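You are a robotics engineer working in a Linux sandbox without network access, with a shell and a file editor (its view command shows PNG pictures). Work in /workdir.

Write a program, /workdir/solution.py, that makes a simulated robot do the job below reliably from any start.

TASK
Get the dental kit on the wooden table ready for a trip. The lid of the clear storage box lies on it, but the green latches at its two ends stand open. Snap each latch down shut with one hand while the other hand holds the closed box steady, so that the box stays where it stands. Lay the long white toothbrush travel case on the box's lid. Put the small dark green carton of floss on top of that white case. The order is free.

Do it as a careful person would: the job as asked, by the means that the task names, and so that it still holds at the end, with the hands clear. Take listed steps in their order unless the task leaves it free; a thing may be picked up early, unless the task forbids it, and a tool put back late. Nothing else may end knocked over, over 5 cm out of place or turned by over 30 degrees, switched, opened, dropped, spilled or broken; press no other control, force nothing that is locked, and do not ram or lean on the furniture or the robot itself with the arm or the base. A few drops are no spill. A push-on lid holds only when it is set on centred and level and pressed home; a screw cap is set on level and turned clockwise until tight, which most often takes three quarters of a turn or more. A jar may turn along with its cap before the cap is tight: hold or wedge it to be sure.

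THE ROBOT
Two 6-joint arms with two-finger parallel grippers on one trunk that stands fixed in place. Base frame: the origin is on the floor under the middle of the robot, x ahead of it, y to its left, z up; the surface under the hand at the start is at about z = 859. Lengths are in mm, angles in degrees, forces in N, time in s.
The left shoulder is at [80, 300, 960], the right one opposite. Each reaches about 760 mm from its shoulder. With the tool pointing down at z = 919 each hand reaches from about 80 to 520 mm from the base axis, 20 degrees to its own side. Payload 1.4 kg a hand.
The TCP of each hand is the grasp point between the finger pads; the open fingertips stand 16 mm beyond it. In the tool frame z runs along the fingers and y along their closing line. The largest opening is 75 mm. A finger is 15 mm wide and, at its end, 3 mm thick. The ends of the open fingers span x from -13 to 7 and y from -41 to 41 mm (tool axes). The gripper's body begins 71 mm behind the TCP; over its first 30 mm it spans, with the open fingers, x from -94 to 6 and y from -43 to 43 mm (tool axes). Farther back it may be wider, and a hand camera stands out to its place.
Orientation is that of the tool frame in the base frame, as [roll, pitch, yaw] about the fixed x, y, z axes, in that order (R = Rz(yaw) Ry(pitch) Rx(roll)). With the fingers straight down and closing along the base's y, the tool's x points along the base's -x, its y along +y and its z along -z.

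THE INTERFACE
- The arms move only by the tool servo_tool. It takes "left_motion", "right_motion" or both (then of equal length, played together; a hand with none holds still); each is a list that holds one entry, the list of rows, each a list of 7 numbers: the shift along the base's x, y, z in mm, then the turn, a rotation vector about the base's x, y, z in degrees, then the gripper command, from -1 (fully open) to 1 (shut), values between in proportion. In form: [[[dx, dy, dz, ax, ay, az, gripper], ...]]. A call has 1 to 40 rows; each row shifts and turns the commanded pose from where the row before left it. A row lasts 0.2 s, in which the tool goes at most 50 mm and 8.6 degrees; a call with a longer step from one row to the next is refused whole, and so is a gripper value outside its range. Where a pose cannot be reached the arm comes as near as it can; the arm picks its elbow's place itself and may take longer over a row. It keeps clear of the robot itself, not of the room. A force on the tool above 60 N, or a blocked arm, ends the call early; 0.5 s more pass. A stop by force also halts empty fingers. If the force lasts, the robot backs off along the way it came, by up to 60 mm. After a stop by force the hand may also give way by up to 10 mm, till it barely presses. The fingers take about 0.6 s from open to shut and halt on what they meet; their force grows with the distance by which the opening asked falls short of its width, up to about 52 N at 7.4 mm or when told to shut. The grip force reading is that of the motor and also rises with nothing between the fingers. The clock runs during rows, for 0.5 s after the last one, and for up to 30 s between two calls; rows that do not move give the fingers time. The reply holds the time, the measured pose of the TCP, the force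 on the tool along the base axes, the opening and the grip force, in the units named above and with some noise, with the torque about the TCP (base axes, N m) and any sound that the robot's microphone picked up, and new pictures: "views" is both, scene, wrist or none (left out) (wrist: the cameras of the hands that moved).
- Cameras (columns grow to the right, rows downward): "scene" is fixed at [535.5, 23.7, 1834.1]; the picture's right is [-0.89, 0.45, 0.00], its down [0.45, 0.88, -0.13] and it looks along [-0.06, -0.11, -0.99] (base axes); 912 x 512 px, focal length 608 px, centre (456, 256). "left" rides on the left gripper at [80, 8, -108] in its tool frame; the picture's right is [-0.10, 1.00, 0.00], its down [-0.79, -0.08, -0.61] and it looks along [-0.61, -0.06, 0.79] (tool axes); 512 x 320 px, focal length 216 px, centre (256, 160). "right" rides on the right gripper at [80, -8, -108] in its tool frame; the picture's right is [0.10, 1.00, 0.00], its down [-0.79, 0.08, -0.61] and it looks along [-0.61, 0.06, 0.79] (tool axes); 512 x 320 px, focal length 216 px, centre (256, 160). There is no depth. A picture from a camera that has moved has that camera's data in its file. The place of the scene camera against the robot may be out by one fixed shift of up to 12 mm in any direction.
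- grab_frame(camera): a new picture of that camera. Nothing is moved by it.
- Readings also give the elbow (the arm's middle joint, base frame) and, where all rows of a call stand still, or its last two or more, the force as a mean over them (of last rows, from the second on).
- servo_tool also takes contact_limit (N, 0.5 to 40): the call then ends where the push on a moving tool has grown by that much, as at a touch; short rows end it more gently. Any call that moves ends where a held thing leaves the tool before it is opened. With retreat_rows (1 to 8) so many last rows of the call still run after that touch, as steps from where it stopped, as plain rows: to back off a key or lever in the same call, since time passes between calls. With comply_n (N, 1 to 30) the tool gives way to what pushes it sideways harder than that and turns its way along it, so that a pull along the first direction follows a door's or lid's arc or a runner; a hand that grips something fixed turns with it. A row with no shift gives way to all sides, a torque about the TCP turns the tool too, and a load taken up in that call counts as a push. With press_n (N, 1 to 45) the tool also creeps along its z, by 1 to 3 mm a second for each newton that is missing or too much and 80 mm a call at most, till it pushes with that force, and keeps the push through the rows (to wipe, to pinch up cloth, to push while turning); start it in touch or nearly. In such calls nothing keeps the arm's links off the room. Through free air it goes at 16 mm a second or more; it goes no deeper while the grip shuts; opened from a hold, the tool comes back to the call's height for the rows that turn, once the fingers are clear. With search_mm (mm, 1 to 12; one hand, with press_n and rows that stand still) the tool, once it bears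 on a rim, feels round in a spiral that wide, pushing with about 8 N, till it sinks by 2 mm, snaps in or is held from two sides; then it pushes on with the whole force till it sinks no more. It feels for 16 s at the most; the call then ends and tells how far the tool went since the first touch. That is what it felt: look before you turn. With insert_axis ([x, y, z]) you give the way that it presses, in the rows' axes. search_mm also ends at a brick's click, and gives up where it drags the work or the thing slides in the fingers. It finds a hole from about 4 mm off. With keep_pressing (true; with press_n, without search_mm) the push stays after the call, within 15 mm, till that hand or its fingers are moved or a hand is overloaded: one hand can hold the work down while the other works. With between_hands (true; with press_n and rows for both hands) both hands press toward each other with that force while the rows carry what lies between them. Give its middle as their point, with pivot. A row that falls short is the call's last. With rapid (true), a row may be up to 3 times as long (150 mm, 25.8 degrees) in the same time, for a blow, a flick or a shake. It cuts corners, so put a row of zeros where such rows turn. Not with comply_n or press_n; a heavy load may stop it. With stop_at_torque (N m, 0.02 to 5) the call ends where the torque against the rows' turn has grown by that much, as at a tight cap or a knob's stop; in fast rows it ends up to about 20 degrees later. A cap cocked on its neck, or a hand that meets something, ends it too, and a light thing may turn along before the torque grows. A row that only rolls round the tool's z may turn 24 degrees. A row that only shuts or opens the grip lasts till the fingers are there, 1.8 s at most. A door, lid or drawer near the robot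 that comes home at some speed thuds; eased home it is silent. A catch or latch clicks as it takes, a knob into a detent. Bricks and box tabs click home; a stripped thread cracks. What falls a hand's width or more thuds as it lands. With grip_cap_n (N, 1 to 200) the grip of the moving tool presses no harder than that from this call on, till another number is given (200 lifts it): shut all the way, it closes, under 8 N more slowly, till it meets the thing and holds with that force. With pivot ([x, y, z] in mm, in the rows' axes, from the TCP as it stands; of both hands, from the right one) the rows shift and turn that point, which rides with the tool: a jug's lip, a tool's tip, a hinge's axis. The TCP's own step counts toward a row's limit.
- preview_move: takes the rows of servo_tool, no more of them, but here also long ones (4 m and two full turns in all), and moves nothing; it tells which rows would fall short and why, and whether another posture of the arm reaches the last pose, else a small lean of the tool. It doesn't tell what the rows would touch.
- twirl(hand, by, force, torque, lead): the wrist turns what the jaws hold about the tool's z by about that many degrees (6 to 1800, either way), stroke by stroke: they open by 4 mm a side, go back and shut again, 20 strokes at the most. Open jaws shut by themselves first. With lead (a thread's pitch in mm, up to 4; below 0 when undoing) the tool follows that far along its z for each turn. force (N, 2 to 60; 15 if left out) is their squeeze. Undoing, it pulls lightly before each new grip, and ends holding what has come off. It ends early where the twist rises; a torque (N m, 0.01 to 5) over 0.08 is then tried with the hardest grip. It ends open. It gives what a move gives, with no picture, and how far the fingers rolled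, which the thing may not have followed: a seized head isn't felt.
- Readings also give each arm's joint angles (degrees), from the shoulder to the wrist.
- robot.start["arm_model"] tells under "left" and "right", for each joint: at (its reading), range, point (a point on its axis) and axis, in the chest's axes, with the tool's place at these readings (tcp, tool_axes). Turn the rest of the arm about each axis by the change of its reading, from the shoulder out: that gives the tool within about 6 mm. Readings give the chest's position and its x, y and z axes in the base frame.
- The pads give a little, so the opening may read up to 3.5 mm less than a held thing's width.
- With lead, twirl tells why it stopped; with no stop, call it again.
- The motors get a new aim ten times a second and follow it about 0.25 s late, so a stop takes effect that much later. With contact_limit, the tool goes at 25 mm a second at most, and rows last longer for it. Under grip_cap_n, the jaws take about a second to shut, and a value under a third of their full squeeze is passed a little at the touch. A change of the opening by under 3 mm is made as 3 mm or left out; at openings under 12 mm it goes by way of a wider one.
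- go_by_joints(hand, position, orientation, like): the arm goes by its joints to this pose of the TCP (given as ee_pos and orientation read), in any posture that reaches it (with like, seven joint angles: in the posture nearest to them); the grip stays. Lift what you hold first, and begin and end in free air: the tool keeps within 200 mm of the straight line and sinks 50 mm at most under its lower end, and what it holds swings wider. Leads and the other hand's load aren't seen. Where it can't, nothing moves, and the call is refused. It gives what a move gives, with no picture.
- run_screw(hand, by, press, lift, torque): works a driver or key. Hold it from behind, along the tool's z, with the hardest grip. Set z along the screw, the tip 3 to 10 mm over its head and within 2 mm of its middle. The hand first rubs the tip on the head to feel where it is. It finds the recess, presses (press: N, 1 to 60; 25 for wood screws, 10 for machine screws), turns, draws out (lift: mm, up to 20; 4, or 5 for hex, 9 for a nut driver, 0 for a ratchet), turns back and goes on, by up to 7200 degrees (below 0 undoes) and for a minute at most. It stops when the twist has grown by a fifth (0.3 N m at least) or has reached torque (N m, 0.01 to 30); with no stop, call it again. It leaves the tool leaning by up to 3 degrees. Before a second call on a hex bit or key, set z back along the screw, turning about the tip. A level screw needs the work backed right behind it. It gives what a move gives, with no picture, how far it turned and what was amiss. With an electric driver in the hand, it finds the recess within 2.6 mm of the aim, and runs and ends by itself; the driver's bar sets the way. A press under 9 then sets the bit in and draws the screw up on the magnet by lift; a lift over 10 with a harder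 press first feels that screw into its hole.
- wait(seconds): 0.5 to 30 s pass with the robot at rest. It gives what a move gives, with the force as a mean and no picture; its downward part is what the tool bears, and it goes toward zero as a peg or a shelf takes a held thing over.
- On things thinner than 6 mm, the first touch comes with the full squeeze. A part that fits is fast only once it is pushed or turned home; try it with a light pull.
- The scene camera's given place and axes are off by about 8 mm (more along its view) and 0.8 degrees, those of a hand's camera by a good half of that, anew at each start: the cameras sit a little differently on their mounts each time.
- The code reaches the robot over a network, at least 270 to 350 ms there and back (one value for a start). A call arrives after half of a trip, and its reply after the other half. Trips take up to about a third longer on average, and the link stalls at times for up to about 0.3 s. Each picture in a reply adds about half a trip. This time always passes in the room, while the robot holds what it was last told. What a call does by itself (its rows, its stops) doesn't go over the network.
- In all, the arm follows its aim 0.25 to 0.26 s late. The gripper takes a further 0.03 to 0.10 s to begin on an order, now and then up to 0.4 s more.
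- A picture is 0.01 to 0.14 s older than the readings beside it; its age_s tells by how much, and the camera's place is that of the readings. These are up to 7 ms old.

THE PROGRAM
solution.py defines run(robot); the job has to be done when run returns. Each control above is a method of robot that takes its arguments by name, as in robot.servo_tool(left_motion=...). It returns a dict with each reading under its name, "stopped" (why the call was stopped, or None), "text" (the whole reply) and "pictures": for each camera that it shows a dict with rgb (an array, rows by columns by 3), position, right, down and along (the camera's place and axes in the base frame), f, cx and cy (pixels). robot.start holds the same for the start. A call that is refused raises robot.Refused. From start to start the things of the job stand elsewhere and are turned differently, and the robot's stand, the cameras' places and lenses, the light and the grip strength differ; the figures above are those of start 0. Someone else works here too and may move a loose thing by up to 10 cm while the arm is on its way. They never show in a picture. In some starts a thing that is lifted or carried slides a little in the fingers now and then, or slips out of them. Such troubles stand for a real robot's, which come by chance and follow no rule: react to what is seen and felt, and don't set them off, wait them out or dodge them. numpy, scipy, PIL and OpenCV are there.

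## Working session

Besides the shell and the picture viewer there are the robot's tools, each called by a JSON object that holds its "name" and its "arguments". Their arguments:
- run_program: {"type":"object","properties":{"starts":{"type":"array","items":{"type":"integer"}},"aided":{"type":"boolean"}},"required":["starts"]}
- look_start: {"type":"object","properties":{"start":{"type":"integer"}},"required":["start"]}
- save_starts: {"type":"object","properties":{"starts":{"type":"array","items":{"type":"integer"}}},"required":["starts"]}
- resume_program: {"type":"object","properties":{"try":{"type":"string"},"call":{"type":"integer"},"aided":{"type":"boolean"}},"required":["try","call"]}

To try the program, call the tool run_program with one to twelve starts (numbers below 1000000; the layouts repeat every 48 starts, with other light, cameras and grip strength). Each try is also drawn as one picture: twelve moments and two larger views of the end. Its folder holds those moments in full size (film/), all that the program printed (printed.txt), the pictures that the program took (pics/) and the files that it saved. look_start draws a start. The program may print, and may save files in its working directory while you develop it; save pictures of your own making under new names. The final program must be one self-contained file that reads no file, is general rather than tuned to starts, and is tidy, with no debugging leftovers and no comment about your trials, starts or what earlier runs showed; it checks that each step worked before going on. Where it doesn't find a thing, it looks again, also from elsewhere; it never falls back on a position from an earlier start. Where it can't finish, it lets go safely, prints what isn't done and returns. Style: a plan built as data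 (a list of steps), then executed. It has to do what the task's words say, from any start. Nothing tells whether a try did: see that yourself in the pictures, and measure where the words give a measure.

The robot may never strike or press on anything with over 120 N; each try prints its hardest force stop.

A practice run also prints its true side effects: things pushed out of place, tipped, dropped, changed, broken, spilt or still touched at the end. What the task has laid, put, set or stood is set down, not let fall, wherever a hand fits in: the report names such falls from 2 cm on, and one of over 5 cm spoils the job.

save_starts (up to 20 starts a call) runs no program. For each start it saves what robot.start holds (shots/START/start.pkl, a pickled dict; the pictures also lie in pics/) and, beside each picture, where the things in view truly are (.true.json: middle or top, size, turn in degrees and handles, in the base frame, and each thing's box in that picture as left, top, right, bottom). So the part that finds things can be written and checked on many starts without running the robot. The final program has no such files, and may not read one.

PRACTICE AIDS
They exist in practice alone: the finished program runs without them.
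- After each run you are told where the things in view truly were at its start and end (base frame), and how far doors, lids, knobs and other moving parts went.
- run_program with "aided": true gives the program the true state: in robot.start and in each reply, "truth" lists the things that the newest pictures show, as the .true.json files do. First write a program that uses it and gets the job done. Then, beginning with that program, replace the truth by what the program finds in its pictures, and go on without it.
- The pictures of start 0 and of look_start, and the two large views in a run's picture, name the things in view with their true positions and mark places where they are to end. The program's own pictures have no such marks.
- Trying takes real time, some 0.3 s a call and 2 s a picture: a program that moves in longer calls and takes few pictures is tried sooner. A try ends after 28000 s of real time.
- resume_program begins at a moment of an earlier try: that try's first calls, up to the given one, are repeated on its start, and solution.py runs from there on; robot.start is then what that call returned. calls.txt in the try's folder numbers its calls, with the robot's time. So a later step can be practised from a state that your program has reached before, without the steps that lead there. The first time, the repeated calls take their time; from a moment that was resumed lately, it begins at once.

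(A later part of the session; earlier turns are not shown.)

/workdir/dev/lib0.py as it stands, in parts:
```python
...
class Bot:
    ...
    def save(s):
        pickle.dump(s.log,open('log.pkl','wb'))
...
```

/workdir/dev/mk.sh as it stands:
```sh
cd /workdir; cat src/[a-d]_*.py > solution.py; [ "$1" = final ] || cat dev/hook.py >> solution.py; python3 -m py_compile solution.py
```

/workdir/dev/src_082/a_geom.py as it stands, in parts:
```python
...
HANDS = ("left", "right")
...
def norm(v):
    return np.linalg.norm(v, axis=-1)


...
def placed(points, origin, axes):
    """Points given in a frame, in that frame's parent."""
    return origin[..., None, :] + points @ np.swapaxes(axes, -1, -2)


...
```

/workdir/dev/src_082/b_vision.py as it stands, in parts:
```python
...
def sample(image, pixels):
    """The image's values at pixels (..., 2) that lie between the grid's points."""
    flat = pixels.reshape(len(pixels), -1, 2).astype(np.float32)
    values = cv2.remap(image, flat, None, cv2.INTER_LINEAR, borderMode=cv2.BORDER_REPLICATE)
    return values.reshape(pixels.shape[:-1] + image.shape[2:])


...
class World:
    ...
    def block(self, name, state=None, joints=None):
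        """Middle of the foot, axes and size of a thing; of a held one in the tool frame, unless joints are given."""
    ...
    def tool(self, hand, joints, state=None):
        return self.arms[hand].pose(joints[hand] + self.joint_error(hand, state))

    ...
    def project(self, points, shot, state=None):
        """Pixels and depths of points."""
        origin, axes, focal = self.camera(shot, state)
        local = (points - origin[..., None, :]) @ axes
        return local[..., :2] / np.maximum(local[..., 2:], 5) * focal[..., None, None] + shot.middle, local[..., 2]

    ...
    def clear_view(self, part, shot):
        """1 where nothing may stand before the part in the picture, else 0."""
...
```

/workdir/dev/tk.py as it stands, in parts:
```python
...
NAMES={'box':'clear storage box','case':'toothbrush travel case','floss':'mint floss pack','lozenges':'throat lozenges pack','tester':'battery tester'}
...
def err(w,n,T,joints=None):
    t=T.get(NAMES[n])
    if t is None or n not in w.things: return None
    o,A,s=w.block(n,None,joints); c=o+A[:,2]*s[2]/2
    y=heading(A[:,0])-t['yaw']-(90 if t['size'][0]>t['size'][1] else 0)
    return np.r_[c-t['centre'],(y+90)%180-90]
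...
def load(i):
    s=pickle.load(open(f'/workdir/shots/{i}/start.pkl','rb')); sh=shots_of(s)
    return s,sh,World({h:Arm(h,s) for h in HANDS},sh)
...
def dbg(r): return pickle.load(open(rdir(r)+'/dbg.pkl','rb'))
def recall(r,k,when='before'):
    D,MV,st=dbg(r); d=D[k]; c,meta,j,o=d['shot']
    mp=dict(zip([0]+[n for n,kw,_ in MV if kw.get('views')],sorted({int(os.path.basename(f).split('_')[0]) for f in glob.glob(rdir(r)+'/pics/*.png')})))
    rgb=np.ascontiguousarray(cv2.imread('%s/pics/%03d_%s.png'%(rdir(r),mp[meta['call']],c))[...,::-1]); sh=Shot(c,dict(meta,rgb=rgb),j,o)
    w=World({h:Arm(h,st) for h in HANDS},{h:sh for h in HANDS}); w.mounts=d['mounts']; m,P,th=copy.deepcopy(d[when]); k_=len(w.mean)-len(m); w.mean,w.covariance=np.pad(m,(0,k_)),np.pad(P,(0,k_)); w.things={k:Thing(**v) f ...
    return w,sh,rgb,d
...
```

View /workdir/runs/082_start280/film.png

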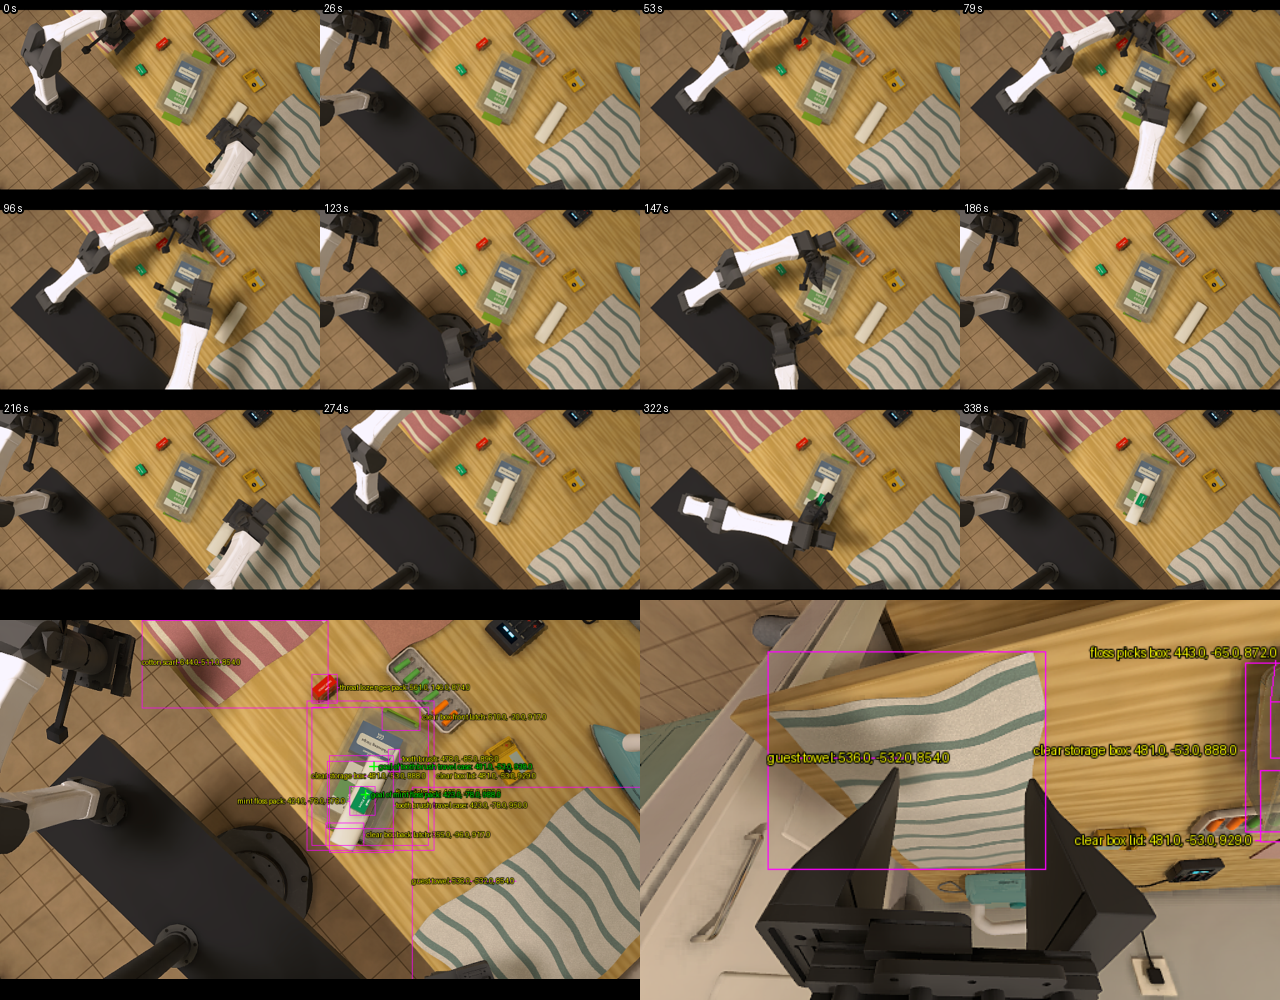

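```bash
cd /workdir && python3 -c "
from PIL import Image
d='runs/082_start280/pics/'
W=Image.new('RGB',(1536,960))
for i,n in enumerate(['088_scene','093_right','096_right','098_right','103_scene','105_right','109_right','115_scene','157_scene']):
    im=Image.open(d+n+'.png').convert('RGB')
    if 'scene' in n: im=im.crop((340,120,852,440))
    W.paste(im,(512*(i%3),320*(i//3)))
W.save('/tmp/v280.png')"; cat dev/tk.py | head -70; cat dev/hook.py
```

```text
import sys,pickle,json,time,glob,os
for _f in sorted(glob.glob('/workdir/src/[a-d]_*.py')): exec(compile(open(_f).read(),_f,'exec'))
np.set_printoptions(suppress=True,precision=1,linewidth=200)
NAMES={'box':'clear storage box','case':'toothbrush travel case','floss':'mint floss pack','lozenges':'throat lozenges pack','tester':'battery tester'}
def shots_of(rep,last=None):
    r=rep if 'left_ee_pos' in rep else last
    j={h:np.delete(np.array(r[h+'_joint angles'],float),2) for h in HANDS}; o={h:r[h+'_gripper_width'] for h in HANDS}
    return {c:Shot(c,p,j,o) for c,p in rep.get('pictures',{}).items()}
def truth(rep):
    t=rep['truth']
    if isinstance(t,dict): t=t.get('things',t)
    return {x['name']:x for x in t}
def start_truth(i):
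    T={}
    for c in('left','right','scene'): T.update({x['name']:x for x in json.load(open(f'/workdir/shots/{i}/pics/000_{c}.true.json'))['things']})
    return T
def err(w,n,T,joints=None):
    t=T.get(NAMES[n])
    if t is None or n not in w.things: return None
    o,A,s=w.block(n,None,joints); c=o+A[:,2]*s[2]/2
    y=heading(A[:,0])-t['yaw']-(90 if t['size'][0]>t['size'][1] else 0)
    return np.r_[c-t['centre'],(y+90)%180-90]
def draw(w,shot,rgb,k=1):
    im=rgb.copy(); cl=w.clear_of_robot(shot); im[...,2]=np.where(cl>0,im[...,2],np.minimum(im[...,2].astype(int)+50,255))
    im=cv2.resize(im,None,fx=k,fy=k,interpolation=cv2.INTER_CUBIC if k>1 else cv2.INTER_AREA)
    for p in [n for n in w.things if n!='box']+(list(LATCH_END) if 'box' in w.things else [])+(['finger A','finger B'] if shot.camera in HANDS else []):
        px,d=w.project(w.points(p,shot),shot)
        if d.min()<10: continue
        q=(np.clip((px+.5)*k-.5,-3000,3000)*16).astype(np.int32); f=p.startswith('fi')
        cv2.polylines(im,[q if f else cv2.convexHull(q)],not f,(255,0,255),1,cv2.LINE_AA,4)
    return im
def sheet(tiles,cols,out='/workdir/dev/z.png'):
    h=max(t.shape[0] for t in tiles); wd=max(t.shape[1] for t in tiles)
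    M=np.zeros((h*((len(tiles)+cols-1)//cols),wd*cols,3),np.uint8)
    for k,t in enumerate(tiles): M[k//cols*h:k//cols*h+t.shape[0],k%cols*wd:k%cols*wd+t.shape[1]]=t
    cv2.imwrite(out,M[...,::-1])
def label(im,s):
    im=np.ascontiguousarray(im); cv2.putText(im,str(s),(4,14),0,.45,(0,0,0),3); cv2.putText(im,str(s),(4,14),0,.45,(255,255,0),1); return im
def load(i):
    s=pickle.load(open(f'/workdir/shots/{i}/start.pkl','rb')); sh=shots_of(s)
    return s,sh,World({h:Arm(h,s) for h in HANDS},sh)
import functools,copy
def rdir(r): return r if os.path.isdir(r) else sorted(glob.glob('/workdir/runs/'+(r.replace(':','_start') if ':' in r else '*_start'+r)))[-1]
@functools.lru_cache(4)
def dbg(r): return pickle.load(open(rdir(r)+'/dbg.pkl','rb'))
def recall(r,k,when='before'):
    D,MV,st=dbg(r); d=D[k]; c,meta,j,o=d['shot']
    mp=dict(zip([0]+[n for n,kw,_ in MV if kw.get('views')],sorted({int(os.path.basename(f).split('_')[0]) for f in glob.glob(rdir(r)+'/pics/*.png')})))
    rgb=np.ascontiguousarray(cv2.imread('%s/pics/%03d_%s.png'%(rdir(r),mp[meta['call']],c))[...,::-1]); sh=Shot(c,dict(meta,rgb=rgb),j,o)
    w=World({h:Arm(h,st) for h in HANDS},{h:sh for h in HANDS}); w.mounts=d['mounts']; m,P,th=copy.deepcopy(d[when]); k_=len(w.mean)-len(m); w.mean,w.covariance=np.pad(m,(0,k_)),np.pad(P,(0,k_)); w.things={k:Thing(**v) for k,v in th.items()}
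    return w,sh,rgb,d
def dots(w,sh,im,names,k):
    for n in names:
        if n not in w.things: continue
        for p in (LATCH_END if n=='box' else [n]):
            _,pl,nm=w.outline(p,sh,w.mean); fo,va,iv=w.edges(pl,nm,4,n,sh,w.clear_view(p,sh))
            for a,b,v,i in zip(pl,fo,va,iv):
                if i: cv2.circle(im,tuple(((b if v else a)*k+k/2).astype(int).tolist()),2,(0,80,255) if v else (255,0,0),-1)
    return im

# ---- dev hook
import pickle, copy, time, traceback
_run=run
def run(robot):
    np.set_printoptions(suppress=True,precision=1,linewidth=250)
    L=open('log.txt','w'); D=[]; T={}; N=[0]; W=[None]; B=[None]; MV=[]
    def say(*a): print(*a,file=L,flush=True)
    def note(r):
        t=r.get('truth')
        if t:
            if isinstance(t,dict): t=t.get('things',t)
            T.update({x['name']:x for x in t})
        for p in (r.get('pictures') or {}).values(): p['call']=N[0]
    class Proxy:
        start=robot.start; Refused=robot.Refused
        def __getattr__(s,k):
            def f(**kw):
                r=getattr(robot,k)(**kw); N[0]+=1; note(r)
                ex=[l for l in r['text'].split('\n') if l.startswith('heard') or 'reach' in l or 'stopp' in l or 'itself' in l]
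                if ex or r['stopped']: say('   #%d'%N[0],r['stopped'],ex)
                MV.append((N[0],kw,{k:v for k,v in r.items() if k not in('pictures','truth')}))
                return r
            return f
    note(robot.start)
    def wrap(cls,name,before=None,after=None):
        f=getattr(cls,name)
        def g(s,*a,**k):
            if before: before(s,*a,**k)
            r=f(s,*a,**k)
            if after: after(r,s,*a,**k)
            return r
        setattr(cls,name,g)
    def meta(r,s,camera,picture,*a): s.meta={k:v for k,v in picture.items() if k!='rgb'}
    wrap(Shot,'__init__',None,meta)
    wrap(Body,'__init__',lambda s,*a:B.__setitem__(0,s))
    F=[]
    def snap(w): return w.mean.copy(),w.covariance.copy(),copy.deepcopy({k:vars(t) for k,t in w.things.items()})
    def pre(kind):
        def f(w,*a,**k):
            W[0]=w; F.clear(); sh=[x for x in a if isinstance(x,Shot)][0]
            D.append(dict(kind=kind,args=[x for x in a if x is not sh],kw=k,shot=(sh.camera,sh.meta,sh.joints,sh.openings),before=snap(w),truth=dict(T),mounts=w.mounts))
        return f
    def post(r,w,*a,**k):
        d=D[-1]; d['after']=snap(w); c=d['shot'][0]; j=''
        if c in HANDS: j=w.tool(c,d['shot'][2])[0]-w.tool(c,d['shot'][2],d['before'][0])[0]
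        say('  ',len(D)-1,d['kind'],'#%d'%d['shot'][1]['call'],c,d['args'],j,*(F if d['kind']!='find' else sorted([f for f in F if '!' not in f],key=lambda f:int(f[3:].split('/')[0]))[-2:]),r if d['kind']=='find' else '')
    wrap(World,'observe',pre('observe'),post); wrap(World,'find',pre('find'),post)
    wrap(World,'fit',None,lambda f,w,n,s,*a:f and F.append('%s%s%.0f/%.0f/%.0f'%(n[:2],' ' if f.good() else '!',f.share*100,f.cover*100,f.surprise)))
    for n in('survey','shut_latch','put','withdraw','make_safe','search','release'):
        if hasattr(Job,n): wrap(Job,n,lambda s,*a,n=n,**k:say(n,a,'#%d'%N[0],'cpu %.0f'%time.process_time()))
    wrap(Job,'check_held',lambda s,h,n:say('   width',s.body.openings[h],s.body.squeezes[h],'#%d'%N[0]))
    wrap(Planner,'transfer',None,lambda r,s,*a:r[0]<300 and say('   plan',a,round(r[0]),r[1]))
    wrap(Planner,'latching',None,lambda r,s,*a:say('   plan',*vars(r).values()))
    wrap(Trouble,'__init__',lambda s,*a:say('TROUBLE',*a,'#%d'%N[0]))
    def fol(r,s,h,path,step=30,within=None,free=True):
        if step<=18: say('   go',h,'#%d'%N[0],'err',s.arms[h].pose(s.true(h))[0]-s.arms[h].pose(np.atleast_2d(path)[-1])[0],'F',np.array(MV[-1][2][h+'_force']))
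    wrap(Body,'follow',None,fol)
    WAY=[None]
    wrap(Job,'push_latch',lambda s,way,*a:say('   force %.2f'%a[2],*[(f@s.world.hinge(way.latch)[1]).round().astype(int) for f in s.latch_forces(way,*a)]))
    wrap(World,'find',None,lambda r,w,n,s:n=='box' and say('   latches',*[round(w.get(l)[0]) for l in LATCH_END]))
    wrap(Body,'fingers',None,lambda r,s,h,o,grip_cap_n=0:grip_cap_n<200 and say('   fingers',round(o,1),s.openings[h],s.squeezes[h]))
    def sn(s,way): WAY[0]=way
    wrap(Job,'snap_latch',sn)
    def lv(s,way): WAY[0]=None
    wrap(Job,'leave_latch',lv)
    def rd(r,s,reply):
        way=WAY[0]
        if way:
            o,A=s.world.hinge(way.latch); out=[]
            for h,f in((way.pusher,way.finger),(way.holder,0)):
                p,R=s.world.tool(h,s.joints); out+=[(p+R@(fingertip(f)-(h==way.pusher)*TIP_HALF*np.tanh(4*A[:,1]@R))-o)@A,(np.array(reply[h+'_force'])@A).round().astype(int)]
            say('   push #%d'%N[0],*out)
    wrap(Body,'read',None,rd)
    try: _run(Proxy())
    except Exception: say(traceback.format_exc()); raise
    finally:
        say('END #%d'%N[0],'cpu %.0f'%time.process_time()); pickle.dump((D,MV,{k:v for k,v in robot.start.items() if k!='pictures'}),open('dbg.pkl','wb'))
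```

View /tmp/v280.png

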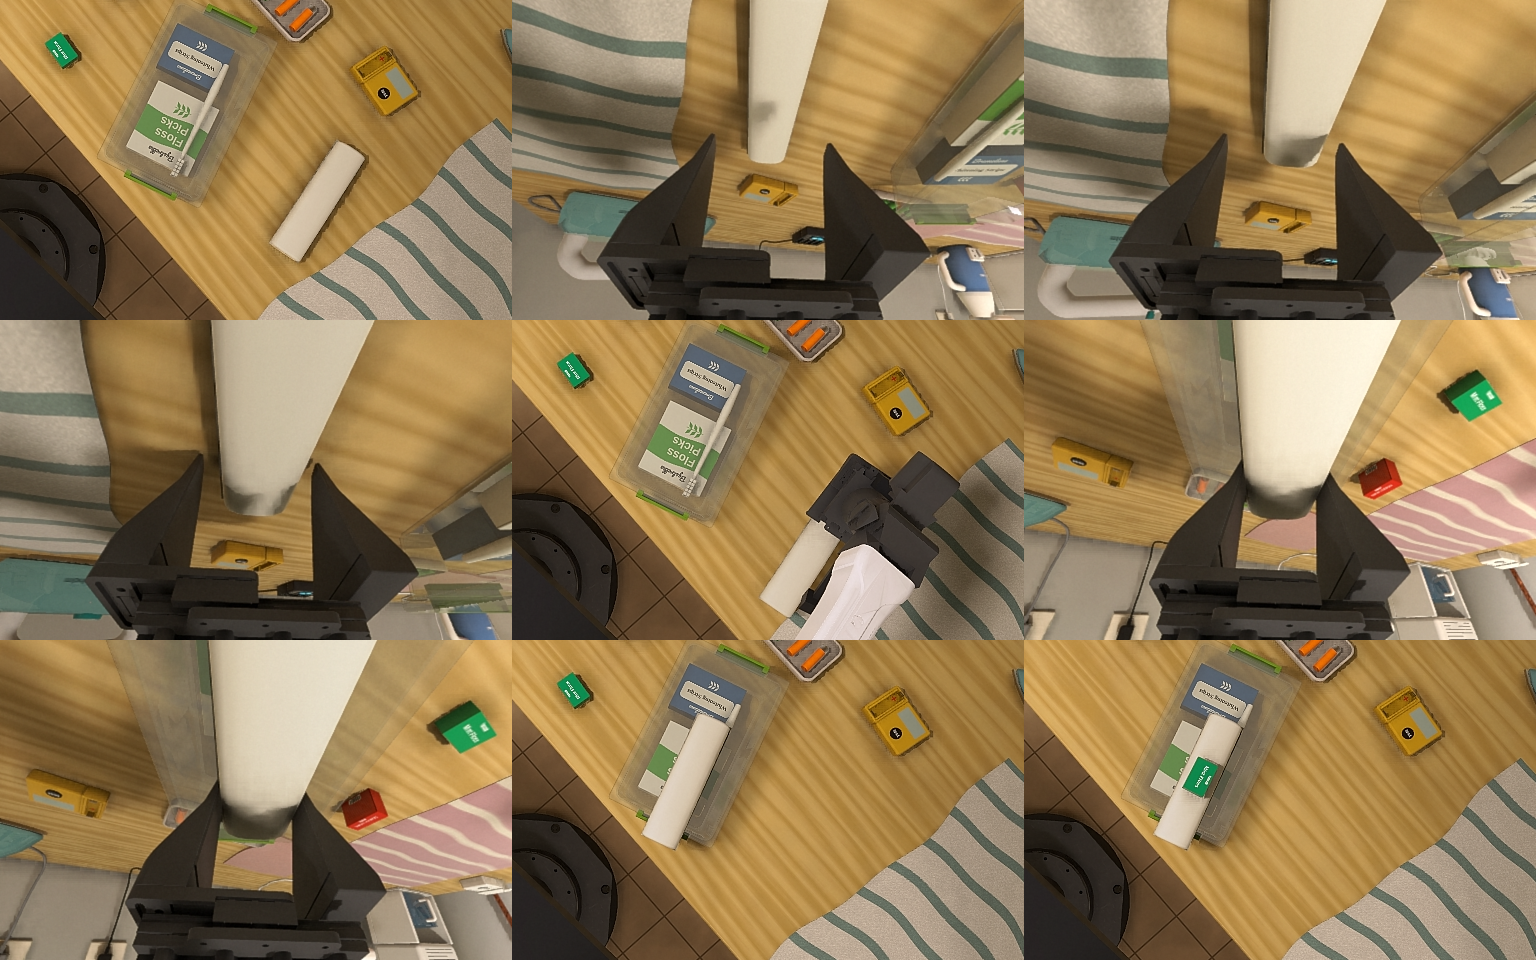

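```bash
cd /workdir && sh dev/mk.sh && cat dev/ed.py && ls runs | sed 's/_start.*//' | uniq -c | tail -14 && grep -n -A12 "^put ('case'" runs/081_start270/log.txt | head -40
```

```text
import glob
def sub(f,*pairs):
    f=glob.glob('/workdir/src/'+f+'_*.py')[0] if len(f)==1 else f; s=open(f).read()
    for a,b in zip(pairs[::2],pairs[1::2]):
        if isinstance(a,tuple):
            assert s.count(a[0])==1,(f,a,s.count(a[0])); i=s.index(a[0]); j=s.index(a[1],i+1) if a[1] else len(s); s=s[:i]+b+s[j:]
        else:
            assert s.count(a)==1,(f,a,s.count(a)); s=s.replace(a,b)
    open(f,'w').write(s)
      1 068
     12 069
     12 070
      4 071
     12 072
      3 073
      8 074
      6 076
      8 077
      8 078
     12 079
     12 080
     12 081
     12 082
66:put ('case', 'box') #66 cpu 27
67-   plan ('right', 'case', 'box', 1) 102 [ 26.7  -8.8  -9.7  58.8  -9.6 -10.   24.5]
68-   plan ('right', 'case', 'box', 3) 45 [-45.2   1.1   1.8  -6.  -14.3  -3.3  28.3]
69-   fingers 75 75.1 0.0
70-   20 observe #70 right [['case']] [-0.4  1.5 -2.1] fi 99/87/0 te 70/60/0 te 70/60/0 te 70/60/0 te 70/60/0 te 70/60/0 ca 88/86/1 ca 86/86/0 ca!40/83/1 
71-   go right #71 err [-0.8  0.9 -0.8] F [-3.3 -0.8  0.6]
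72-   21 observe #72 right [['case']] [-0.1  1.1  0.7] fi 99/88/0 te 72/60/0 ca 93/82/1 ca 93/82/0 ca!52/79/1 
73-   go right #73 err [-0.5  0.4 -0.8] F [-9.6 -2.4 -0.7]
74-   22 observe #74 right [['case']] [-0.3 -0.9 -0.3] fi 79/82/0 ca 80/73/0 ca 74/72/0 ca!17/83/0 
75-   fingers 0 51.5 14.1
76-   width 51.5 14.1 #75
77-   go right #76 err [-2.3 -0.1 -5. ] F [-5.7 -2.2 -1. ]
78-   go right #77 err [-1.8  0.3 -5.8] F [-5.4 -1.8 -0.9]
```

{"name": "run_program", "arguments": {"starts": [280], "aided": true}}

```text
start 280: the program ran to its end; ended at 329 s after 125 calls; force stops 0; side effects: none; picture: runs/083_start280/film.png
truly, at the start (base frame, mm): clear storage box middle [482.0, -54.0, 888.0], turned 107.0 degrees; clear box front latch middle [619.0, -18.0, 935.0], turned to 90.0 degrees (shut 0.0, open 90.0); clear box back latch middle [348.0, -100.0, 935.0], turned to 90.0 degrees (shut 0.0, open 90.0); toothbrush travel case middle [512.0, -294.0, 869.0], turned 98.0 degrees; clear box lid middle [482.0, -54.0, 929.0], turned 107.0 degrees; mint floss pack middle [418.0, 138.0, 863.0], turned 79.0 degrees; throat lozenges pack middle [561.0, 146.0, 874.0], turned 174.0 degrees; toothbrush middle [479.0, -87.0, 896.0], turned 107.0 degrees; floss picks box middle [443.0, -66.0, 872.0], turned 107.0 degrees; guest towel middle [536.0, -532.0, 854.0], its own corners [[297.0, -350.0, 854.0], [261.0, -639.0, 857.0], [759.0, -705.0, 854.0], [795.0, -415.0, 855.0]], 100% lying open; battery tester button middle [698.0, -261.0, 873.0], slid to -0.0 (shut 0.0, open 2.0); whitening strips box middle [544.0, -20.0, 872.0], turned 107.0 degrees; battery tester middle [716.0, -250.0, 864.0], turned -104.0 degrees; cotton scarf middle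 [644.0, 511.0, 854.0], its own corners [[417.0, 790.0, 854.0], [373.0, 296.0, 856.0], [869.0, 237.0, 854.0], [913.0, 732.0, 854.0]], 100% lying open; rechargeable battery middle [707.0, -96.0, 864.0], turned -92.0 degrees; rechargeable battery middle [710.0, -65.0, 864.0], turned -96.0 degrees
truly, at the end (base frame, mm): clear storage box middle [481.0, -53.0, 888.0], turned 107.0 degrees; clear box front latch middle [610.0, -20.0, 917.0], turned to -0.0 degrees (shut 0.0, open 90.0); clear box back latch middle [355.0, -96.0, 917.0], turned to -0.0 degrees (shut 0.0, open 90.0); toothbrush travel case middle [478.0, -58.0, 950.0], turned 108.0 degrees; clear box lid middle [481.0, -53.0, 929.0], turned 107.0 degrees; mint floss pack middle [476.0, -59.0, 976.0], turned -162.0 degrees; guest towel middle [536.0, -532.0, 854.0], its own corners [[297.0, -350.0, 854.0], [261.0, -639.0, 857.0], [759.0, -705.0, 854.0], [795.0, -415.0, 855.0]], 100% lying open; toothbrush middle [478.0, -85.0, 896.0], turned 107.0 degrees; floss picks box middle [443.0, -64.0, 872.0], turned 107.0 degrees; throat lozenges pack middle [561.0, 146.0, 874.0], turned 174.0 degrees; cotton scarf middle [644.0, 511.0, 854.0], its own corners [[417.0, 790.0, 854.0], [373.0, 296.0, 856.0], [869.0, 237.0, 854.0], [913.0, 732.0, 854.0]], 100% lying open
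truly, parts that move: clear box front latch turns from 0 (shut) to 90 (open) degrees: 90 at the start, -0 to 90 on the way, -0 at the end; clear box back latch turns from 0 (shut) to 90 (open) degrees: 90 at the start, -0 to 90 on the way, -0 at the end; battery tester button slides from 0 (shut) to 2 (open) mm: -0 at the start, -0 to -0 on the way, -0 at the end
```

```bash
cd /workdir && grep -n -A22 "^put ('case'" runs/083_start280/log.txt | cut -c1-170 | head -30; cd dev; cat > ends.py <<'E'
from tk import *
def ends(w,name,shot):
    origin,axes,size=w.block(name)
    pixels,depth=w.project(placed(size*(np.outer([-0.63,-0.37,0.37,0.63],Y)+0.7*Z),origin,axes),shot)
    lk=sample(shot.likeness[name],pixels[:,None])[:,0]; cl=(sample(w.clear_view(name,shot),pixels[:,None])[:,0]>0.9)&(depth>15)
    return np.where(cl,lk,np.nan)
n=bad=0
for r in sorted(sum([glob.glob('/workdir/runs/%s_*'%k) for k in sys.argv[1:]],[])):
    if not os.path.exists(r+'/dbg.pkl'): continue
    D,MV,st=dbg(r)
    for k,d in enumerate(D):
        if d['kind']=='observe' and d['args']==[['case']] and d['shot'][0] in HANDS and d['shot'][1]['call']>35 and d['before'][2]['case']['support'] not in HANDS:
            w,sh,rgb,_=recall(r,k,'after'); e=ends(w,'case',sh); er=err(w,'case',d['truth']); n+=1
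            wrong=(abs(e-[0,1,1,0])>0.7).any()
            if wrong or norm(er[:2])>15: bad+=1; print(r[14:],k,e,er,wrong)
print(n,bad)
E
python3 ends.py 069 070 079 080 081 083
```

```text
70:put ('case', 'box') #70 cpu 25
71-   plan ('right', 'case', 'box', 1) 31 [-17.1   0.   -0.1  -1.2  -2.3  -2.   -0. ]
72-   fingers 75 74.9 0.0
73-   20 observe #74 right [['case']] [ 1.1 -2.1  0.9] fi 96/88/0 te 62/66/0 te 59/65/0 te 64/65/0 te 62/65/0 te 64/65/0 ca 95/99/1 ca 98/99/0 ca!48/95/0 
74-   go right #75 err [-1.3  1.1 -0.2] F [ 2.  -0.2  2.3]
75-   21 observe #76 right [['case']] [ 0.2 -1.7 -1.1] fi 99/90/0 te 60/65/1 te 60/65/1 te!52/65/1 te 60/65/1 te!54/65/1 ca 90/96/0 ca 98/96/0 ca!22/93/1 
76-   go right #78 err [-1.7  0.4 -0.6] F [-6.2 -0.5 -1.2]
77-   22 observe #79 right [['case']] [ 0.4  1.  -0.1] fi 99/91/0 ca 92/95/0 ca 93/96/0 ca!26/95/2 
78-   fingers 0 48.0 13.9
79-   width 48.0 13.9 #80
80-   go right #81 err [-1.3  0.5 -2. ] F [ 4.4 -0.1 -1.4]
81-   go right #82 err [-2.6  0.3 -2.1] F [-4.7 -0.8 -3.6]
82-   width 48.0 14.6 #82
83-   23 observe #83 scene [['box']]  bo 92/63/4 bo 95/62/3 lo 80/79/0 fl 91/93/0 te 93/76/0 
84-   width 48.0 13.5 #84
85-   24 observe #85 right [['case']] [-1.7  0.5 -0.8] lo 91/82/0 fl 98/88/1 te 75/73/0 ca 100/91/0 ca 100/91/0 
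86-   go right #88 err [-0.4 -1.7  2.8] F [ 2.4  1.7 -0.8]
87-   25 observe #89 right [['case']] [-0.9  2.4 -0.4] lo 91/82/1 fl 100/85/1 te 73/73/0 ca 97/89/0 ca 97/90/0 
88-   width 48.0 14.2 #89
89-   go right #90 err [-1.3  0.8  3.2] F [5.8 3.8 3.4]
90-   width 48.0 14.5 #90
91-release ('right', 'case', 'box') #90 cpu 32
92-   fingers 70.0 69.8 0.1
069_start160 18 [nan  1.  1.  1.] [-4.9  0.7  2.1 -0.3] True
069_start160 19 [nan  1.  1.  1.] [-5.2  0.7  3.1 -0.3] True
069_start160 20 [nan  1.  1.  1.] [-5.3  0.6  3.3 -0.3] True
069_start160 24 [nan  1.  1.  1.] [-4.1  0.6  3.3 -0.1] True
069_start160 25 [nan  1.  1.  1.] [-4.   0.3  3.5 -0. ] True
069_start163 21 [0. 0. 0. 0.] [18.  48.3 -2.5 -2.1] True
069_start163 23 [0.  1.  1.  0.8] [-7.5 -2.4 -3.2 -0.9] True
069_start163 24 [0. 1. 1. 1.] [-4.8 -2.9 -2.8 -0.9] True
069_start163 25 [0.2 0.8 0.9 0.8] [-4.4 -2.9 -2.9 -0.9] True
069_start163 28 [0. 1. 1. 1.] [-4.8 -3.  -2.6 -0.2] True
069_start163 29 [0. 1. 1. 1.] [-4.9 -3.  -2.8 -0.2] True
069_start163 30 [0.4 1.  1.  1. ] [-4.9 -3.1 -3.  -0.2] True
069_start164 19 [nan 0.6 1.  0.8] [-4.1 -3.1  0.9 -0.8] True
069_start164 20 [nan  1.  1.  1.] [-4.6 -3.4  1.3 -0.8] True
069_start164 21 [nan  1.  1.  1.] [-4.8 -3.8  1.3 -0.8] True
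069_start165 18 [0. 1. 1. 1.] [-1.  -3.8 -2.3 -0.2] True
069_start165 19 [0. 1. 1. 1.] [-2.1 -3.4 -0.8 -0.1] True
069_start166 19 [nan 1.  1.  0.8] [0.4 2.  1.2 0.4] True
069_start166 20 [nan  1.  1.  1.] [0.3 2.  1.  0.4] True
069_start167 21 [ 1.  1.  1. nan] [7.9 3.7 0.6 0.3] True
069_start167 22 [1. 1. 1. 0.] [8.1 3.8 1.5 0.3] True
069_start167 23 [0.8 0.8 1.  0. ] [7.8 3.5 1.5 0.3] True
069_start168 18 [nan  0.  0.  0.] [-27.6  62.7   2.   -2.9] True
069_start168 21 [nan  1.  1.  1.] [ 1.8 -2.8  1.6  0.2] True
069_start168 22 [nan  1.  1.  1.] [ 1.7 -2.7  1.8  0.2] True
069_start169 18 [0.  1.  1.  0.9] [ 9.3 -1.2 -0.9  0.4] True
069_start169 19 [0.4 1.  0.9 1. ] [ 9.6 -1.5 -1.1  0.4] True
069_start169 20 [0.6 1.  0.9 0.9] [ 9.6 -1.6 -1.8  0.4] True
069_start170 18 [nan 0.8 1.  1. ] [-0.1 -2.3  1.2  0.6] True
069_start170 19 [nan  1.  1.  1.] [ 3.3 -0.2  1.8  0.5] True
069_start170 20 [nan 1.  0.4 1. ] [ 3.3 -0.2  2.1  0.5] True
069_start171 20 [ 1.  1. nan nan] [9.3 7.8 5.4 1.7] True
069_start172 18 [0.  0.  0.4 nan] [6.8 4.1 0.8 0.7] True
069_start172 21 [0.  0.  0.8 nan] [6.4 4.2 1.2 0.7] True
069_start172 23 [0.3 0.1 1.  nan] [6.3 3.9 1.7 0.7] True
069_start173 18 [nan 1.  1.  0.1] [-13.8 -12.3   1.9  -1.6] False
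069_start173 20 [nan  1.  1.  1.] [-9.  -7.1  3.2 -1.2] True
069_start173 21 [nan 1.  0.5 1. ] [-8.4 -6.9  3.4 -1.1] True
070_start170 18 [nan 0.8 1.  0.9] [ 1.  -2.1  0.9  0.6] True
070_start170 19 [nan  1.  1.  1.] [ 0.1 -2.1  1.5  0.6] True
070_start170 20 [nan 1.  0.4 1. ] [2.8 0.5 1.6 1.1] True
070_start171 20 [ 1.  1. nan nan] [7.8 7.7 5.6 1.6] True
070_start174 18 [ 0.  0.  1. nan] [ 79.1 -44.3   2.3  -1.4] True
070_start174 19 [ 0.  0.  1. nan] [ 65.7 -37.2   2.3  -1.5] True
070_start174 20 [0.  0.9 1.  nan] [ 51.1 -29.9   2.3  -1.5] False
070_start174 21 [ 0.  1.  1. nan] [ 36.9 -21.8   2.4  -0.9] False
070_start174 23 [ 1.  1.  1. nan] [ 7.6 -6.6  2.2 -0.9] True
070_start174 24 [ 1.  1.  1. nan] [ 7.7 -6.6  2.3 -0.9] True
070_start174 25 [ 1.  1.  1. nan] [ 7.8 -6.6  1.6 -0.9] True
070_start175 18 [ 1.  1.  1. nan] [0.2 0.8 1.7 0.1] True
070_start175 19 [ 1.  1.  1. nan] [0.1 0.5 1.8 0.2] True
070_start175 20 [ 1.  1.  1. nan] [0.2 0.4 1.2 0.2] True
070_start176 25 [1.  1.  1.  0.1] [-3.3 -5.4 -3.4 -0.3] True
070_start176 26 [0.8 0.8 1.  0. ] [-3.7 -5.4 -2.6 -0.3] True
070_start176 27 [1.  1.  0.4 0.6] [-3.9 -5.2 -2.3 -0.3] True
070_start177 19 [ 1.  1.  1. nan] [-3.2  5.2  3.8  0.8] True
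070_start177 20 [1.  0.9 1.  nan] [-2.8  4.8  3.5  0.9] True
070_start178 19 [0. 1. 1. 1.] [-19.4  -2.1   1.   -0.1] True
070_start178 20 [1.  1.  1.  0.9] [-1.8  3.   0.6 -0.1] True
070_start178 21 [1. 1. 1. 1.] [-0.9  1.4 -0.2 -0.2] True
070_start178 22 [0.5 1.  1.  1. ] [ 0.5  1.9  0.  -0.2] True
070_start178 23 [0.9 1.  1.  1. ] [ 1.   2.8 -0.   0.3] True
070_start179 20 [0.5 0.8 0.  nan] [6.9 4.9 4.2 1.1] True
070_start192 19 [0.8 1.  1.  nan] [-0.5 -6.  -1.4  0.2] True
070_start192 20 [1.  0.9 1.  nan] [-0.8 -6.5 -0.6  0.2] True
070_start192 21 [0.8 0.6 1.  nan] [-0.9 -6.9 -0.4  0.3] True
070_start193 18 [0.6 1.  1.  1. ] [ 6.6 -8.1  1.9 -0.8] True
070_start193 19 [0.9 1.  1.  1. ] [ 6.3 -7.7  1.9 -0.9] True
070_start193 20 [0.9 1.  1.  1. ] [ 4.8 -8.4  1.5 -0.8] True
070_start194 19 [ 0.  0.  1. nan] [ 89.8 -30.3  -3.5  -0.8] True
070_start194 20 [ 0.  0.  1. nan] [ 74.7 -26.4  -4.   -0.8] True
070_start194 21 [ 0.  0.  1. nan] [ 73.6 -26.   -4.3  -0.7] True
070_start194 22 [0.  0.5 1.  nan] [ 60.6 -23.6  -4.6   0. ] False
070_start194 23 [0.  0.7 1.  nan] [ 52.1 -19.2  -4.8  -0. ] False
070_start194 26 [0.2 1.  1.  0.9] [11.2 -6.3 -5.2  0.2] True
070_start194 27 [ 1.  1.  1. nan] [ 0.7 -3.2 -5.3  0.1] True
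070_start194 28 [1.  1.  1.  0.9] [ 1.2 -3.4 -5.3  0.1] True
070_start194 29 [1.  1.  1.  0.9] [ 1.4 -3.4 -5.2  0. ] True
070_start194 30 [1.  1.  0.8 1. ] [ 2.  -3.5 -5.3 -0. ] True
070_start195 18 [1. 1. 1. 0.] [ 8.4 -3.   2.  -0.9] True
070_start195 19 [0.9 0.9 1.  nan] [ 8.3 -3.   1.9 -0.9] True
070_start195 20 [0.8 1.  1.  0. ] [ 8.5 -3.2  1.3 -0.9] True
079_start240 21 [ 1.  1.  1. nan] [-2.7 -3.8  1.3  0.2] True
079_start240 22 [0.9 0.9 1.  nan] [-3.1 -4.8  1.2  0.1] True
079_start241 20 [0.8 1.  1.  1. ] [ 6.1  0.5 -3.6 -0.7] True
079_start241 21 [1. 1. 1. 1.] [ 5.4  0.7 -3.7 -0.5] True
079_start241 22 [1. 1. 1. 1.] [ 5.5  0.8 -3.8 -0.5] True
079_start242 21 [0.9 1.  1.  nan] [-0.6 -3.7 -3.3 -0. ] True
079_start242 22 [0.8 1.  1.  nan] [ 2.  -4.4 -3.5 -0.1] True
079_start242 27 [1.  1.  0.9 0.2] [ 5.9 -6.  -3.6 -1. ] True
079_start242 28 [1. 1. 1. 0.] [ 3.9 -7.9 -3.4 -0.7] True
079_start242 29 [0.9 0.8 0.6 0.1] [ 4.5 -7.6 -3.  -0.7] True
079_start243 20 [1. 1. 1. 0.] [ 6.8  0.5 -2.8 -0.8] True
079_start243 21 [1. 1. 1. 0.] [ 6.9  0.4 -2.9 -0.8] True
079_start243 22 [1. 1. 1. 1.] [ 7.   0.1 -3.3 -0.8] True
079_start244 20 [nan  1.  1.  1.] [ 9.4 -3.5 -3.4 -0.3] True
079_start244 21 [nan  1.  1.  1.] [ 9.9 -3.5 -2.8 -0.2] True
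079_start244 22 [nan  1.  1.  1.] [10.1 -3.4 -2.5 -0.2] True
079_start244 25 [nan  1.  1.  1.] [12.1 -1.3 -2.3 -0.4] True
079_start244 26 [nan  1.  1.  1.] [12.1 -1.3 -2.1 -0.4] True
079_start244 27 [0. 1. 1. 1.] [12.3 -1.3 -1.9 -0.3] True
079_start245 22 [nan  1.  1.  1.] [-0.6  1.6 -0.9  0.5] True
079_start245 23 [nan  1.  1.  1.] [-0.6  1.4 -0.5  0.5] True
079_start246 22 [nan  1.  1.  1.] [-4.4 -5.2  0.8 -0.5] True
079_start247 25 [0.9 0.9 1.  nan] [-6.6 -6.1 -0.4 -1.2] True
079_start247 26 [0.8 0.8 1.  nan] [-6.7 -6.1 -0.4 -1.2] True
079_start248 20 [ 1.  1.  1. nan] [ 6.1 -4.4 -1.3 -0.7] True
079_start248 21 [ 1.  1.  1. nan] [ 3.9 -5.5 -1.5 -1.3] True
079_start248 22 [ 1.  1.  1. nan] [ 3.7 -5.5 -1.8 -1.3] True
079_start249 20 [ 0.  0.  0. nan] [-89.8 -11.3   1.    0.3] True
079_start249 24 [1.  0.8 1.  nan] [-1.4 -2.5  1.6 -0.4] True
079_start249 25 [ 1.  1.  1. nan] [-1.7 -2.2  1.9 -0.5] True
079_start249 26 [0.9 1.  1.  nan] [-2.  -2.   2.1 -0.5] True
079_start251 30 [nan 1.  0.7 0.8] [ 0.5 -9.6  1.6 -1.2] True
080_start254 20 [nan  1.  1.  1.] [-4.5  2.2 -0.1  0.2] True
080_start254 21 [nan  1.  1.  1.] [-5.   1.9  1.5  0.1] True
080_start254 22 [nan  1.  1.  1.] [-4.9  1.9  1.8  0.1] True
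080_start255 20 [0.  0.8 1.  1. ] [ 1.6 -1.2 -1.7 -0.7] True
080_start255 21 [0. 1. 1. 1.] [ 0.8 -1.4 -0.7 -0.8] True
080_start255 22 [0.4 1.  0.8 0.9] [ 0.8 -1.4 -0.8 -0.7] True
080_start256 20 [nan  1.  1.  1.] [-4.3  0.4  0.8 -0. ] True
080_start256 21 [nan 1.  0.8 1. ] [-4.7  0.1  1.7 -0.1] True
080_start256 22 [nan 1.  0.8 0.9] [-5.   0.   2.1 -0.1] True
080_start257 20 [nan  1.  1.  0.] [-17.9  -1.   -1.3  -0.7] False
080_start257 21 [nan 1.  1.  0.5] [-25.5  -5.4  -1.1  -1. ] False
080_start257 23 [nan  1.  1.  0.] [-18.9  -1.8  -1.2  -0.7] False
080_start257 24 [nan 1.  1.  0.1] [-19.3  -1.8  -0.4  -0.7] False
080_start257 25 [nan 1.  0.7 1. ] [-19.3  -1.8  -0.5  -0.8] True
080_start258 22 [0.9 1.  1.  nan] [-8.5 -3.3  2.6 -0. ] True
080_start259 20 [0.  1.  1.  0.8] [-0.6 -1.2 -4.9  0.1] True
080_start259 21 [0.  1.  0.8 1. ] [-1.1 -1.9 -4.6  0.1] True
080_start259 22 [0.3 0.9 1.  0.7] [-1.1 -2.3 -4.9  0.1] True
080_start260 24 [nan 0.8 1.  0.8] [-4.5 -5.   0.4 -0.7] True
080_start260 25 [nan  1.  1.  1.] [-4.5 -4.7  0.5 -0.7] True
080_start260 26 [nan  1.  1.  1.] [-4.4 -4.8  0.2 -0.7] True
080_start261 20 [nan  1.  1.  1.] [ 1.   3.7 -4.5  0.7] True
080_start261 22 [nan  1.  1.  1.] [ 0.7 -0.9 -4.3 -0.1] True
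080_start261 23 [nan  1.  1.  1.] [-2.2 -0.6 -4.  -0. ] True
080_start261 24 [nan 1.  1.  0.9] [-3.9 -2.  -3.8 -0.1] True
080_start262 20 [nan  0.  0.  0.] [ 58.6 -22.7  -1.9   0.3] True
080_start262 25 [nan nan  1.  1.] [ 1.6  3.8 -2.  -0.1] True
080_start263 20 [1.  0.9 1.  0. ] [9.3 2.5 0.4 0.1] True
080_start263 21 [0.9 0.8 1.  0. ] [6.8 1.4 0.3 0.1] True
080_start263 22 [0.9 1.  1.  0. ] [ 6.8  1.  -0.   0.2] True
081_start264 21 [nan  1.  1.  1.] [ 0.7 -2.2  1.1  0.3] True
081_start264 22 [nan 1.  0.8 1. ] [ 1.1 -2.6  1.2  0.3] True
081_start265 20 [0. 1. 1. 1.] [ 6.3 -2.3  0.5  0.1] True
081_start265 21 [0.  1.  0.9 1. ] [ 5.8 -3.3  0.4  0.1] True
081_start265 22 [0.3 1.  0.8 0.9] [ 6.  -3.7 -1.1  0.1] True
081_start266 20 [nan  1.  1.  1.] [-1.1 -4.  -0.8  0.5] True
081_start266 21 [nan  1.  1.  1.] [-1.4 -3.9 -0.3  0.5] True
081_start266 22 [nan 1.  0.7 1. ] [-1.2 -3.7 -0.2  0.5] True
081_start267 22 [ 1.  1. nan nan] [6.6 7.4 5.2 1.7] True
081_start268 21 [1.  0.9 1.  nan] [ 5.7  2.5 -1.5  0.3] True
081_start268 22 [0.8 0.7 1.  nan] [ 5.9  2.5 -1.8  0.3] True
081_start269 21 [nan 1.  1.  0.9] [-2.8 -3.9  2.9 -0.8] True
081_start269 22 [nan 1.  0.7 1. ] [-2.8 -4.   3.5 -0.8] True
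081_start269 25 [0. 1. 1. 1.] [-2.1 -3.5  4.  -0.2] True
081_start269 26 [0. 1. 1. 1.] [-2.2 -3.7  3.6 -0.2] True
081_start269 27 [0. 1. 1. 1.] [-2.4 -4.   3.6 -0.2] True
081_start270 20 [1.  0.7 1.  nan] [ 8.7 -6.2 -1.2 -1.3] True
081_start270 21 [0.8 0.7 1.  nan] [ 8.6 -6.4 -1.1 -1.4] True
081_start270 22 [0.8 1.  1.  nan] [ 8.4 -6.4 -1.1 -1.4] True
081_start271 20 [1. 1. 1. 0.] [ 0.2 -1.4 -3.7 -0.3] True
081_start271 21 [1.  0.9 1.  0. ] [-0.4 -2.4 -1.2 -0.2] True
081_start271 22 [0.8 1.  1.  nan] [-0.3 -3.  -0.7 -0.2] True
081_start272 24 [1.  0.8 1.  0.3] [-8.  -6.4 -2.6 -0.7] True
081_start272 25 [1.  1.  1.  0.6] [ -4.9 -12.6  -2.8  -0.9] True
081_start272 26 [1.  1.  0.6 0.7] [ -4.6 -13.   -2.8  -0.9] True
081_start274 21 [nan  1.  1.  1.] [ 1.8 -0.2  2.3  0.3] True
081_start274 22 [nan 1.  0.9 1. ] [ 2.2 -0.4  1.8  0.3] True
081_start274 23 [nan 1.  0.9 0.9] [ 1.8 -0.7  1.5  0.3] True
081_start275 24 [1.  0.8 1.  nan] [6.3 6.6 3.8 1.7] True
081_start275 25 [0.9 0.8 1.  nan] [6.  6.8 4.2 1.7] True
081_start275 26 [0.9 0.8 0.7 nan] [6.2 6.6 3.8 1.7] True
221 175
```

```bash
cd /workdir/dev; cat > ends.py <<'E'
from tk import *
R=[]
for r in sorted(sum([glob.glob('/workdir/runs/%s_*'%k) for k in sys.argv[1:]],[])):
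    if not os.path.exists(r+'/dbg.pkl'): continue
    try: D,MV,st=dbg(r)
    except Exception: continue
    for k,d in enumerate(D):
        if d['kind']=='observe' and d['args']==[['case']] and d['shot'][0] in HANDS and d['shot'][1]['call']>35 and d['before'][2]['case']['support'] not in HANDS and NAMES['case'] in d['truth']:
            try: w,sh,rgb,_=recall(r,k+1 if k+1<len(D) and D[k+1]['kind']=='find' and D[k+1]['shot'][0] in HANDS else k,'after')
            except Exception as e: print(r,e); break
            origin,axes,size=w.block('case')
            S=np.arange(-0.9,0.901,0.02)
            pixels,depth=w.project(placed(size*(np.outer(S,Y)+Z),origin,axes),sh)
            lk=sample(sh.likeness['case'],pixels[:,None])[:,0]; cl=(sample(w.clear_view('case',sh),pixels[:,None])[:,0]>0.9)&(depth>15)
            er=err(w,'case',d['truth']); 
            R.append((r[14:],k,np.where(cl,lk,np.nan),er[:3]@axes,w.tool(sh.camera,sh.joints)[0][2]-origin[2]))
pickle.dump(R,open('/tmp/ends.pkl','wb')); print(len(R))
E
python3 ends.py 05? 06? 070 071 079 080 081 083 2>&1 | tail -3
cat > ends2.py <<'E'
import pickle,numpy as np
np.set_printoptions(suppress=True,precision=1,linewidth=200)
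R=pickle.load(open('/tmp/ends.pkl','rb')); S=np.arange(-0.9,0.901,0.02)
def s(l): return ''.join(' ' if np.isnan(v) else '.-+#'[min(int(v*4),3)] for v in l)
for r,k,l,e,h in R:
    if abs(e[1])>16: print(r[:3],r[9:],k,'%4.0f %4.0f h%3.0f'%(e[0],e[1],h),s(l[:20]),'|',s(l[20:71]),'|',s(l[71:]))
for a,b in((.3,.7),(.34,.66),(.38,.62),(.4,.6)):
  for lo,hi in((55,999),(25,55),(-99,25)):
    idx=[np.argmin(abs(S-v)) for v in(-b,-a,a,b)]
    W=np.array([((abs(l[idx]-[0,1,1,0])>0.7)[[1,2]].any(),(abs(l[idx]-[0,1,1,0])>0.7)[[0,3]].any()) for r,k,l,e,h in R if abs(e[1])<=16 and lo<h<=hi]); print(a,b,lo,len(W),W.sum(0))
E
python3 ends2.py
```

```text
429
055 105 20   -7   16 h 79 ...................- | +################################################+- | .--+++++++..........
055 115 18   64  -25 h 79           .......... | ................................................... | ....................
063 146 18   -0  -88 h 83 .................... | .......................############################ | ###                 
063 146 20   -2  -69 h 83 .................... | ..................+################################ | ####                
063 146 21   -2  -50 h 82 .................... | .............-##################################### | ###                 
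063 146 22   -2  -39 h 83 .................... | ..........-######################################## | #####               
063 159 18   50  -43 h 82          ........... | ................................................... | ....................
063 161 18   -8  -20 h 93                      |   ################################################- | ....................
063 161 19   -8  -21 h 99                      |   ################################################. | ....................
063 161 20   -8  -22 h 49                      |  ################################################+. | ....................
063 161 21   -8  -22 h 22                      |  ###########################++##++++##############+ | -.............-++++#
069 173 18    3  -18 h 94                      |  +################################################- | ....................
070 174 18   -1  -91 h 79 .................... | ......................+############################ | #######             
070 174 19   -1  -75 h 82 .................... | ..................-################################ | ####                
070 174 20   -2  -59 h 83 .................... | ..............-#################################### | #####               
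070 174 21   -2  -43 h 84 .................... | ..........+######################################## | ######              
070 178 19   -4  -19 h 80 ...........+######## | ################################################+-. | ...............-+###
070 194 19    0  -95 h 84 .................... | ........................+########################## | ###                 
070 194 20   -1  -79 h 78 .................... | .....................############################## | #####               
070 194 21   -1  -78 h 82 .................... | .....................############################## | #######             
070 194 22   -4  -65 h 41 ##############++--.. | ......................############################# | #####               
070 194 23   -2  -55 h 84 .................... | ..............-#################################### | #######             
079 249 20  -38   82 h 80 .................... | ................................................... | ........            
080 257 21   -9  -25 h 51                      |    ##############################################-. | ....................
080 257 23   -8  -17 h 98                      |  ################################################+. | ....................
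080 257 24   -8  -17 h 51                      |  ###############################################+.. | ....................
080 257 25   -8  -17 h 21                      |  ############################++++++++++##########-. | ....................
080 262 20   -4   30 h100                      |      ######################################........ | ....................
0.3 0.7 55 153 [ 2 23]
0.3 0.7 25 124 [ 0 21]
0.3 0.7 -99 124 [ 0 62]
0.34 0.66 55 153 [ 2 34]
0.34 0.66 25 124 [ 0 28]
0.34 0.66 -99 124 [ 0 64]
0.38 0.62 55 153 [ 2 48]
0.38 0.62 25 124 [ 0 47]
0.38 0.62 -99 124 [ 0 69]
0.4 0.6 55 153 [ 2 55]
0.4 0.6 25 124 [ 1 55]
0.4 0.6 -99 124 [ 0 75]
```

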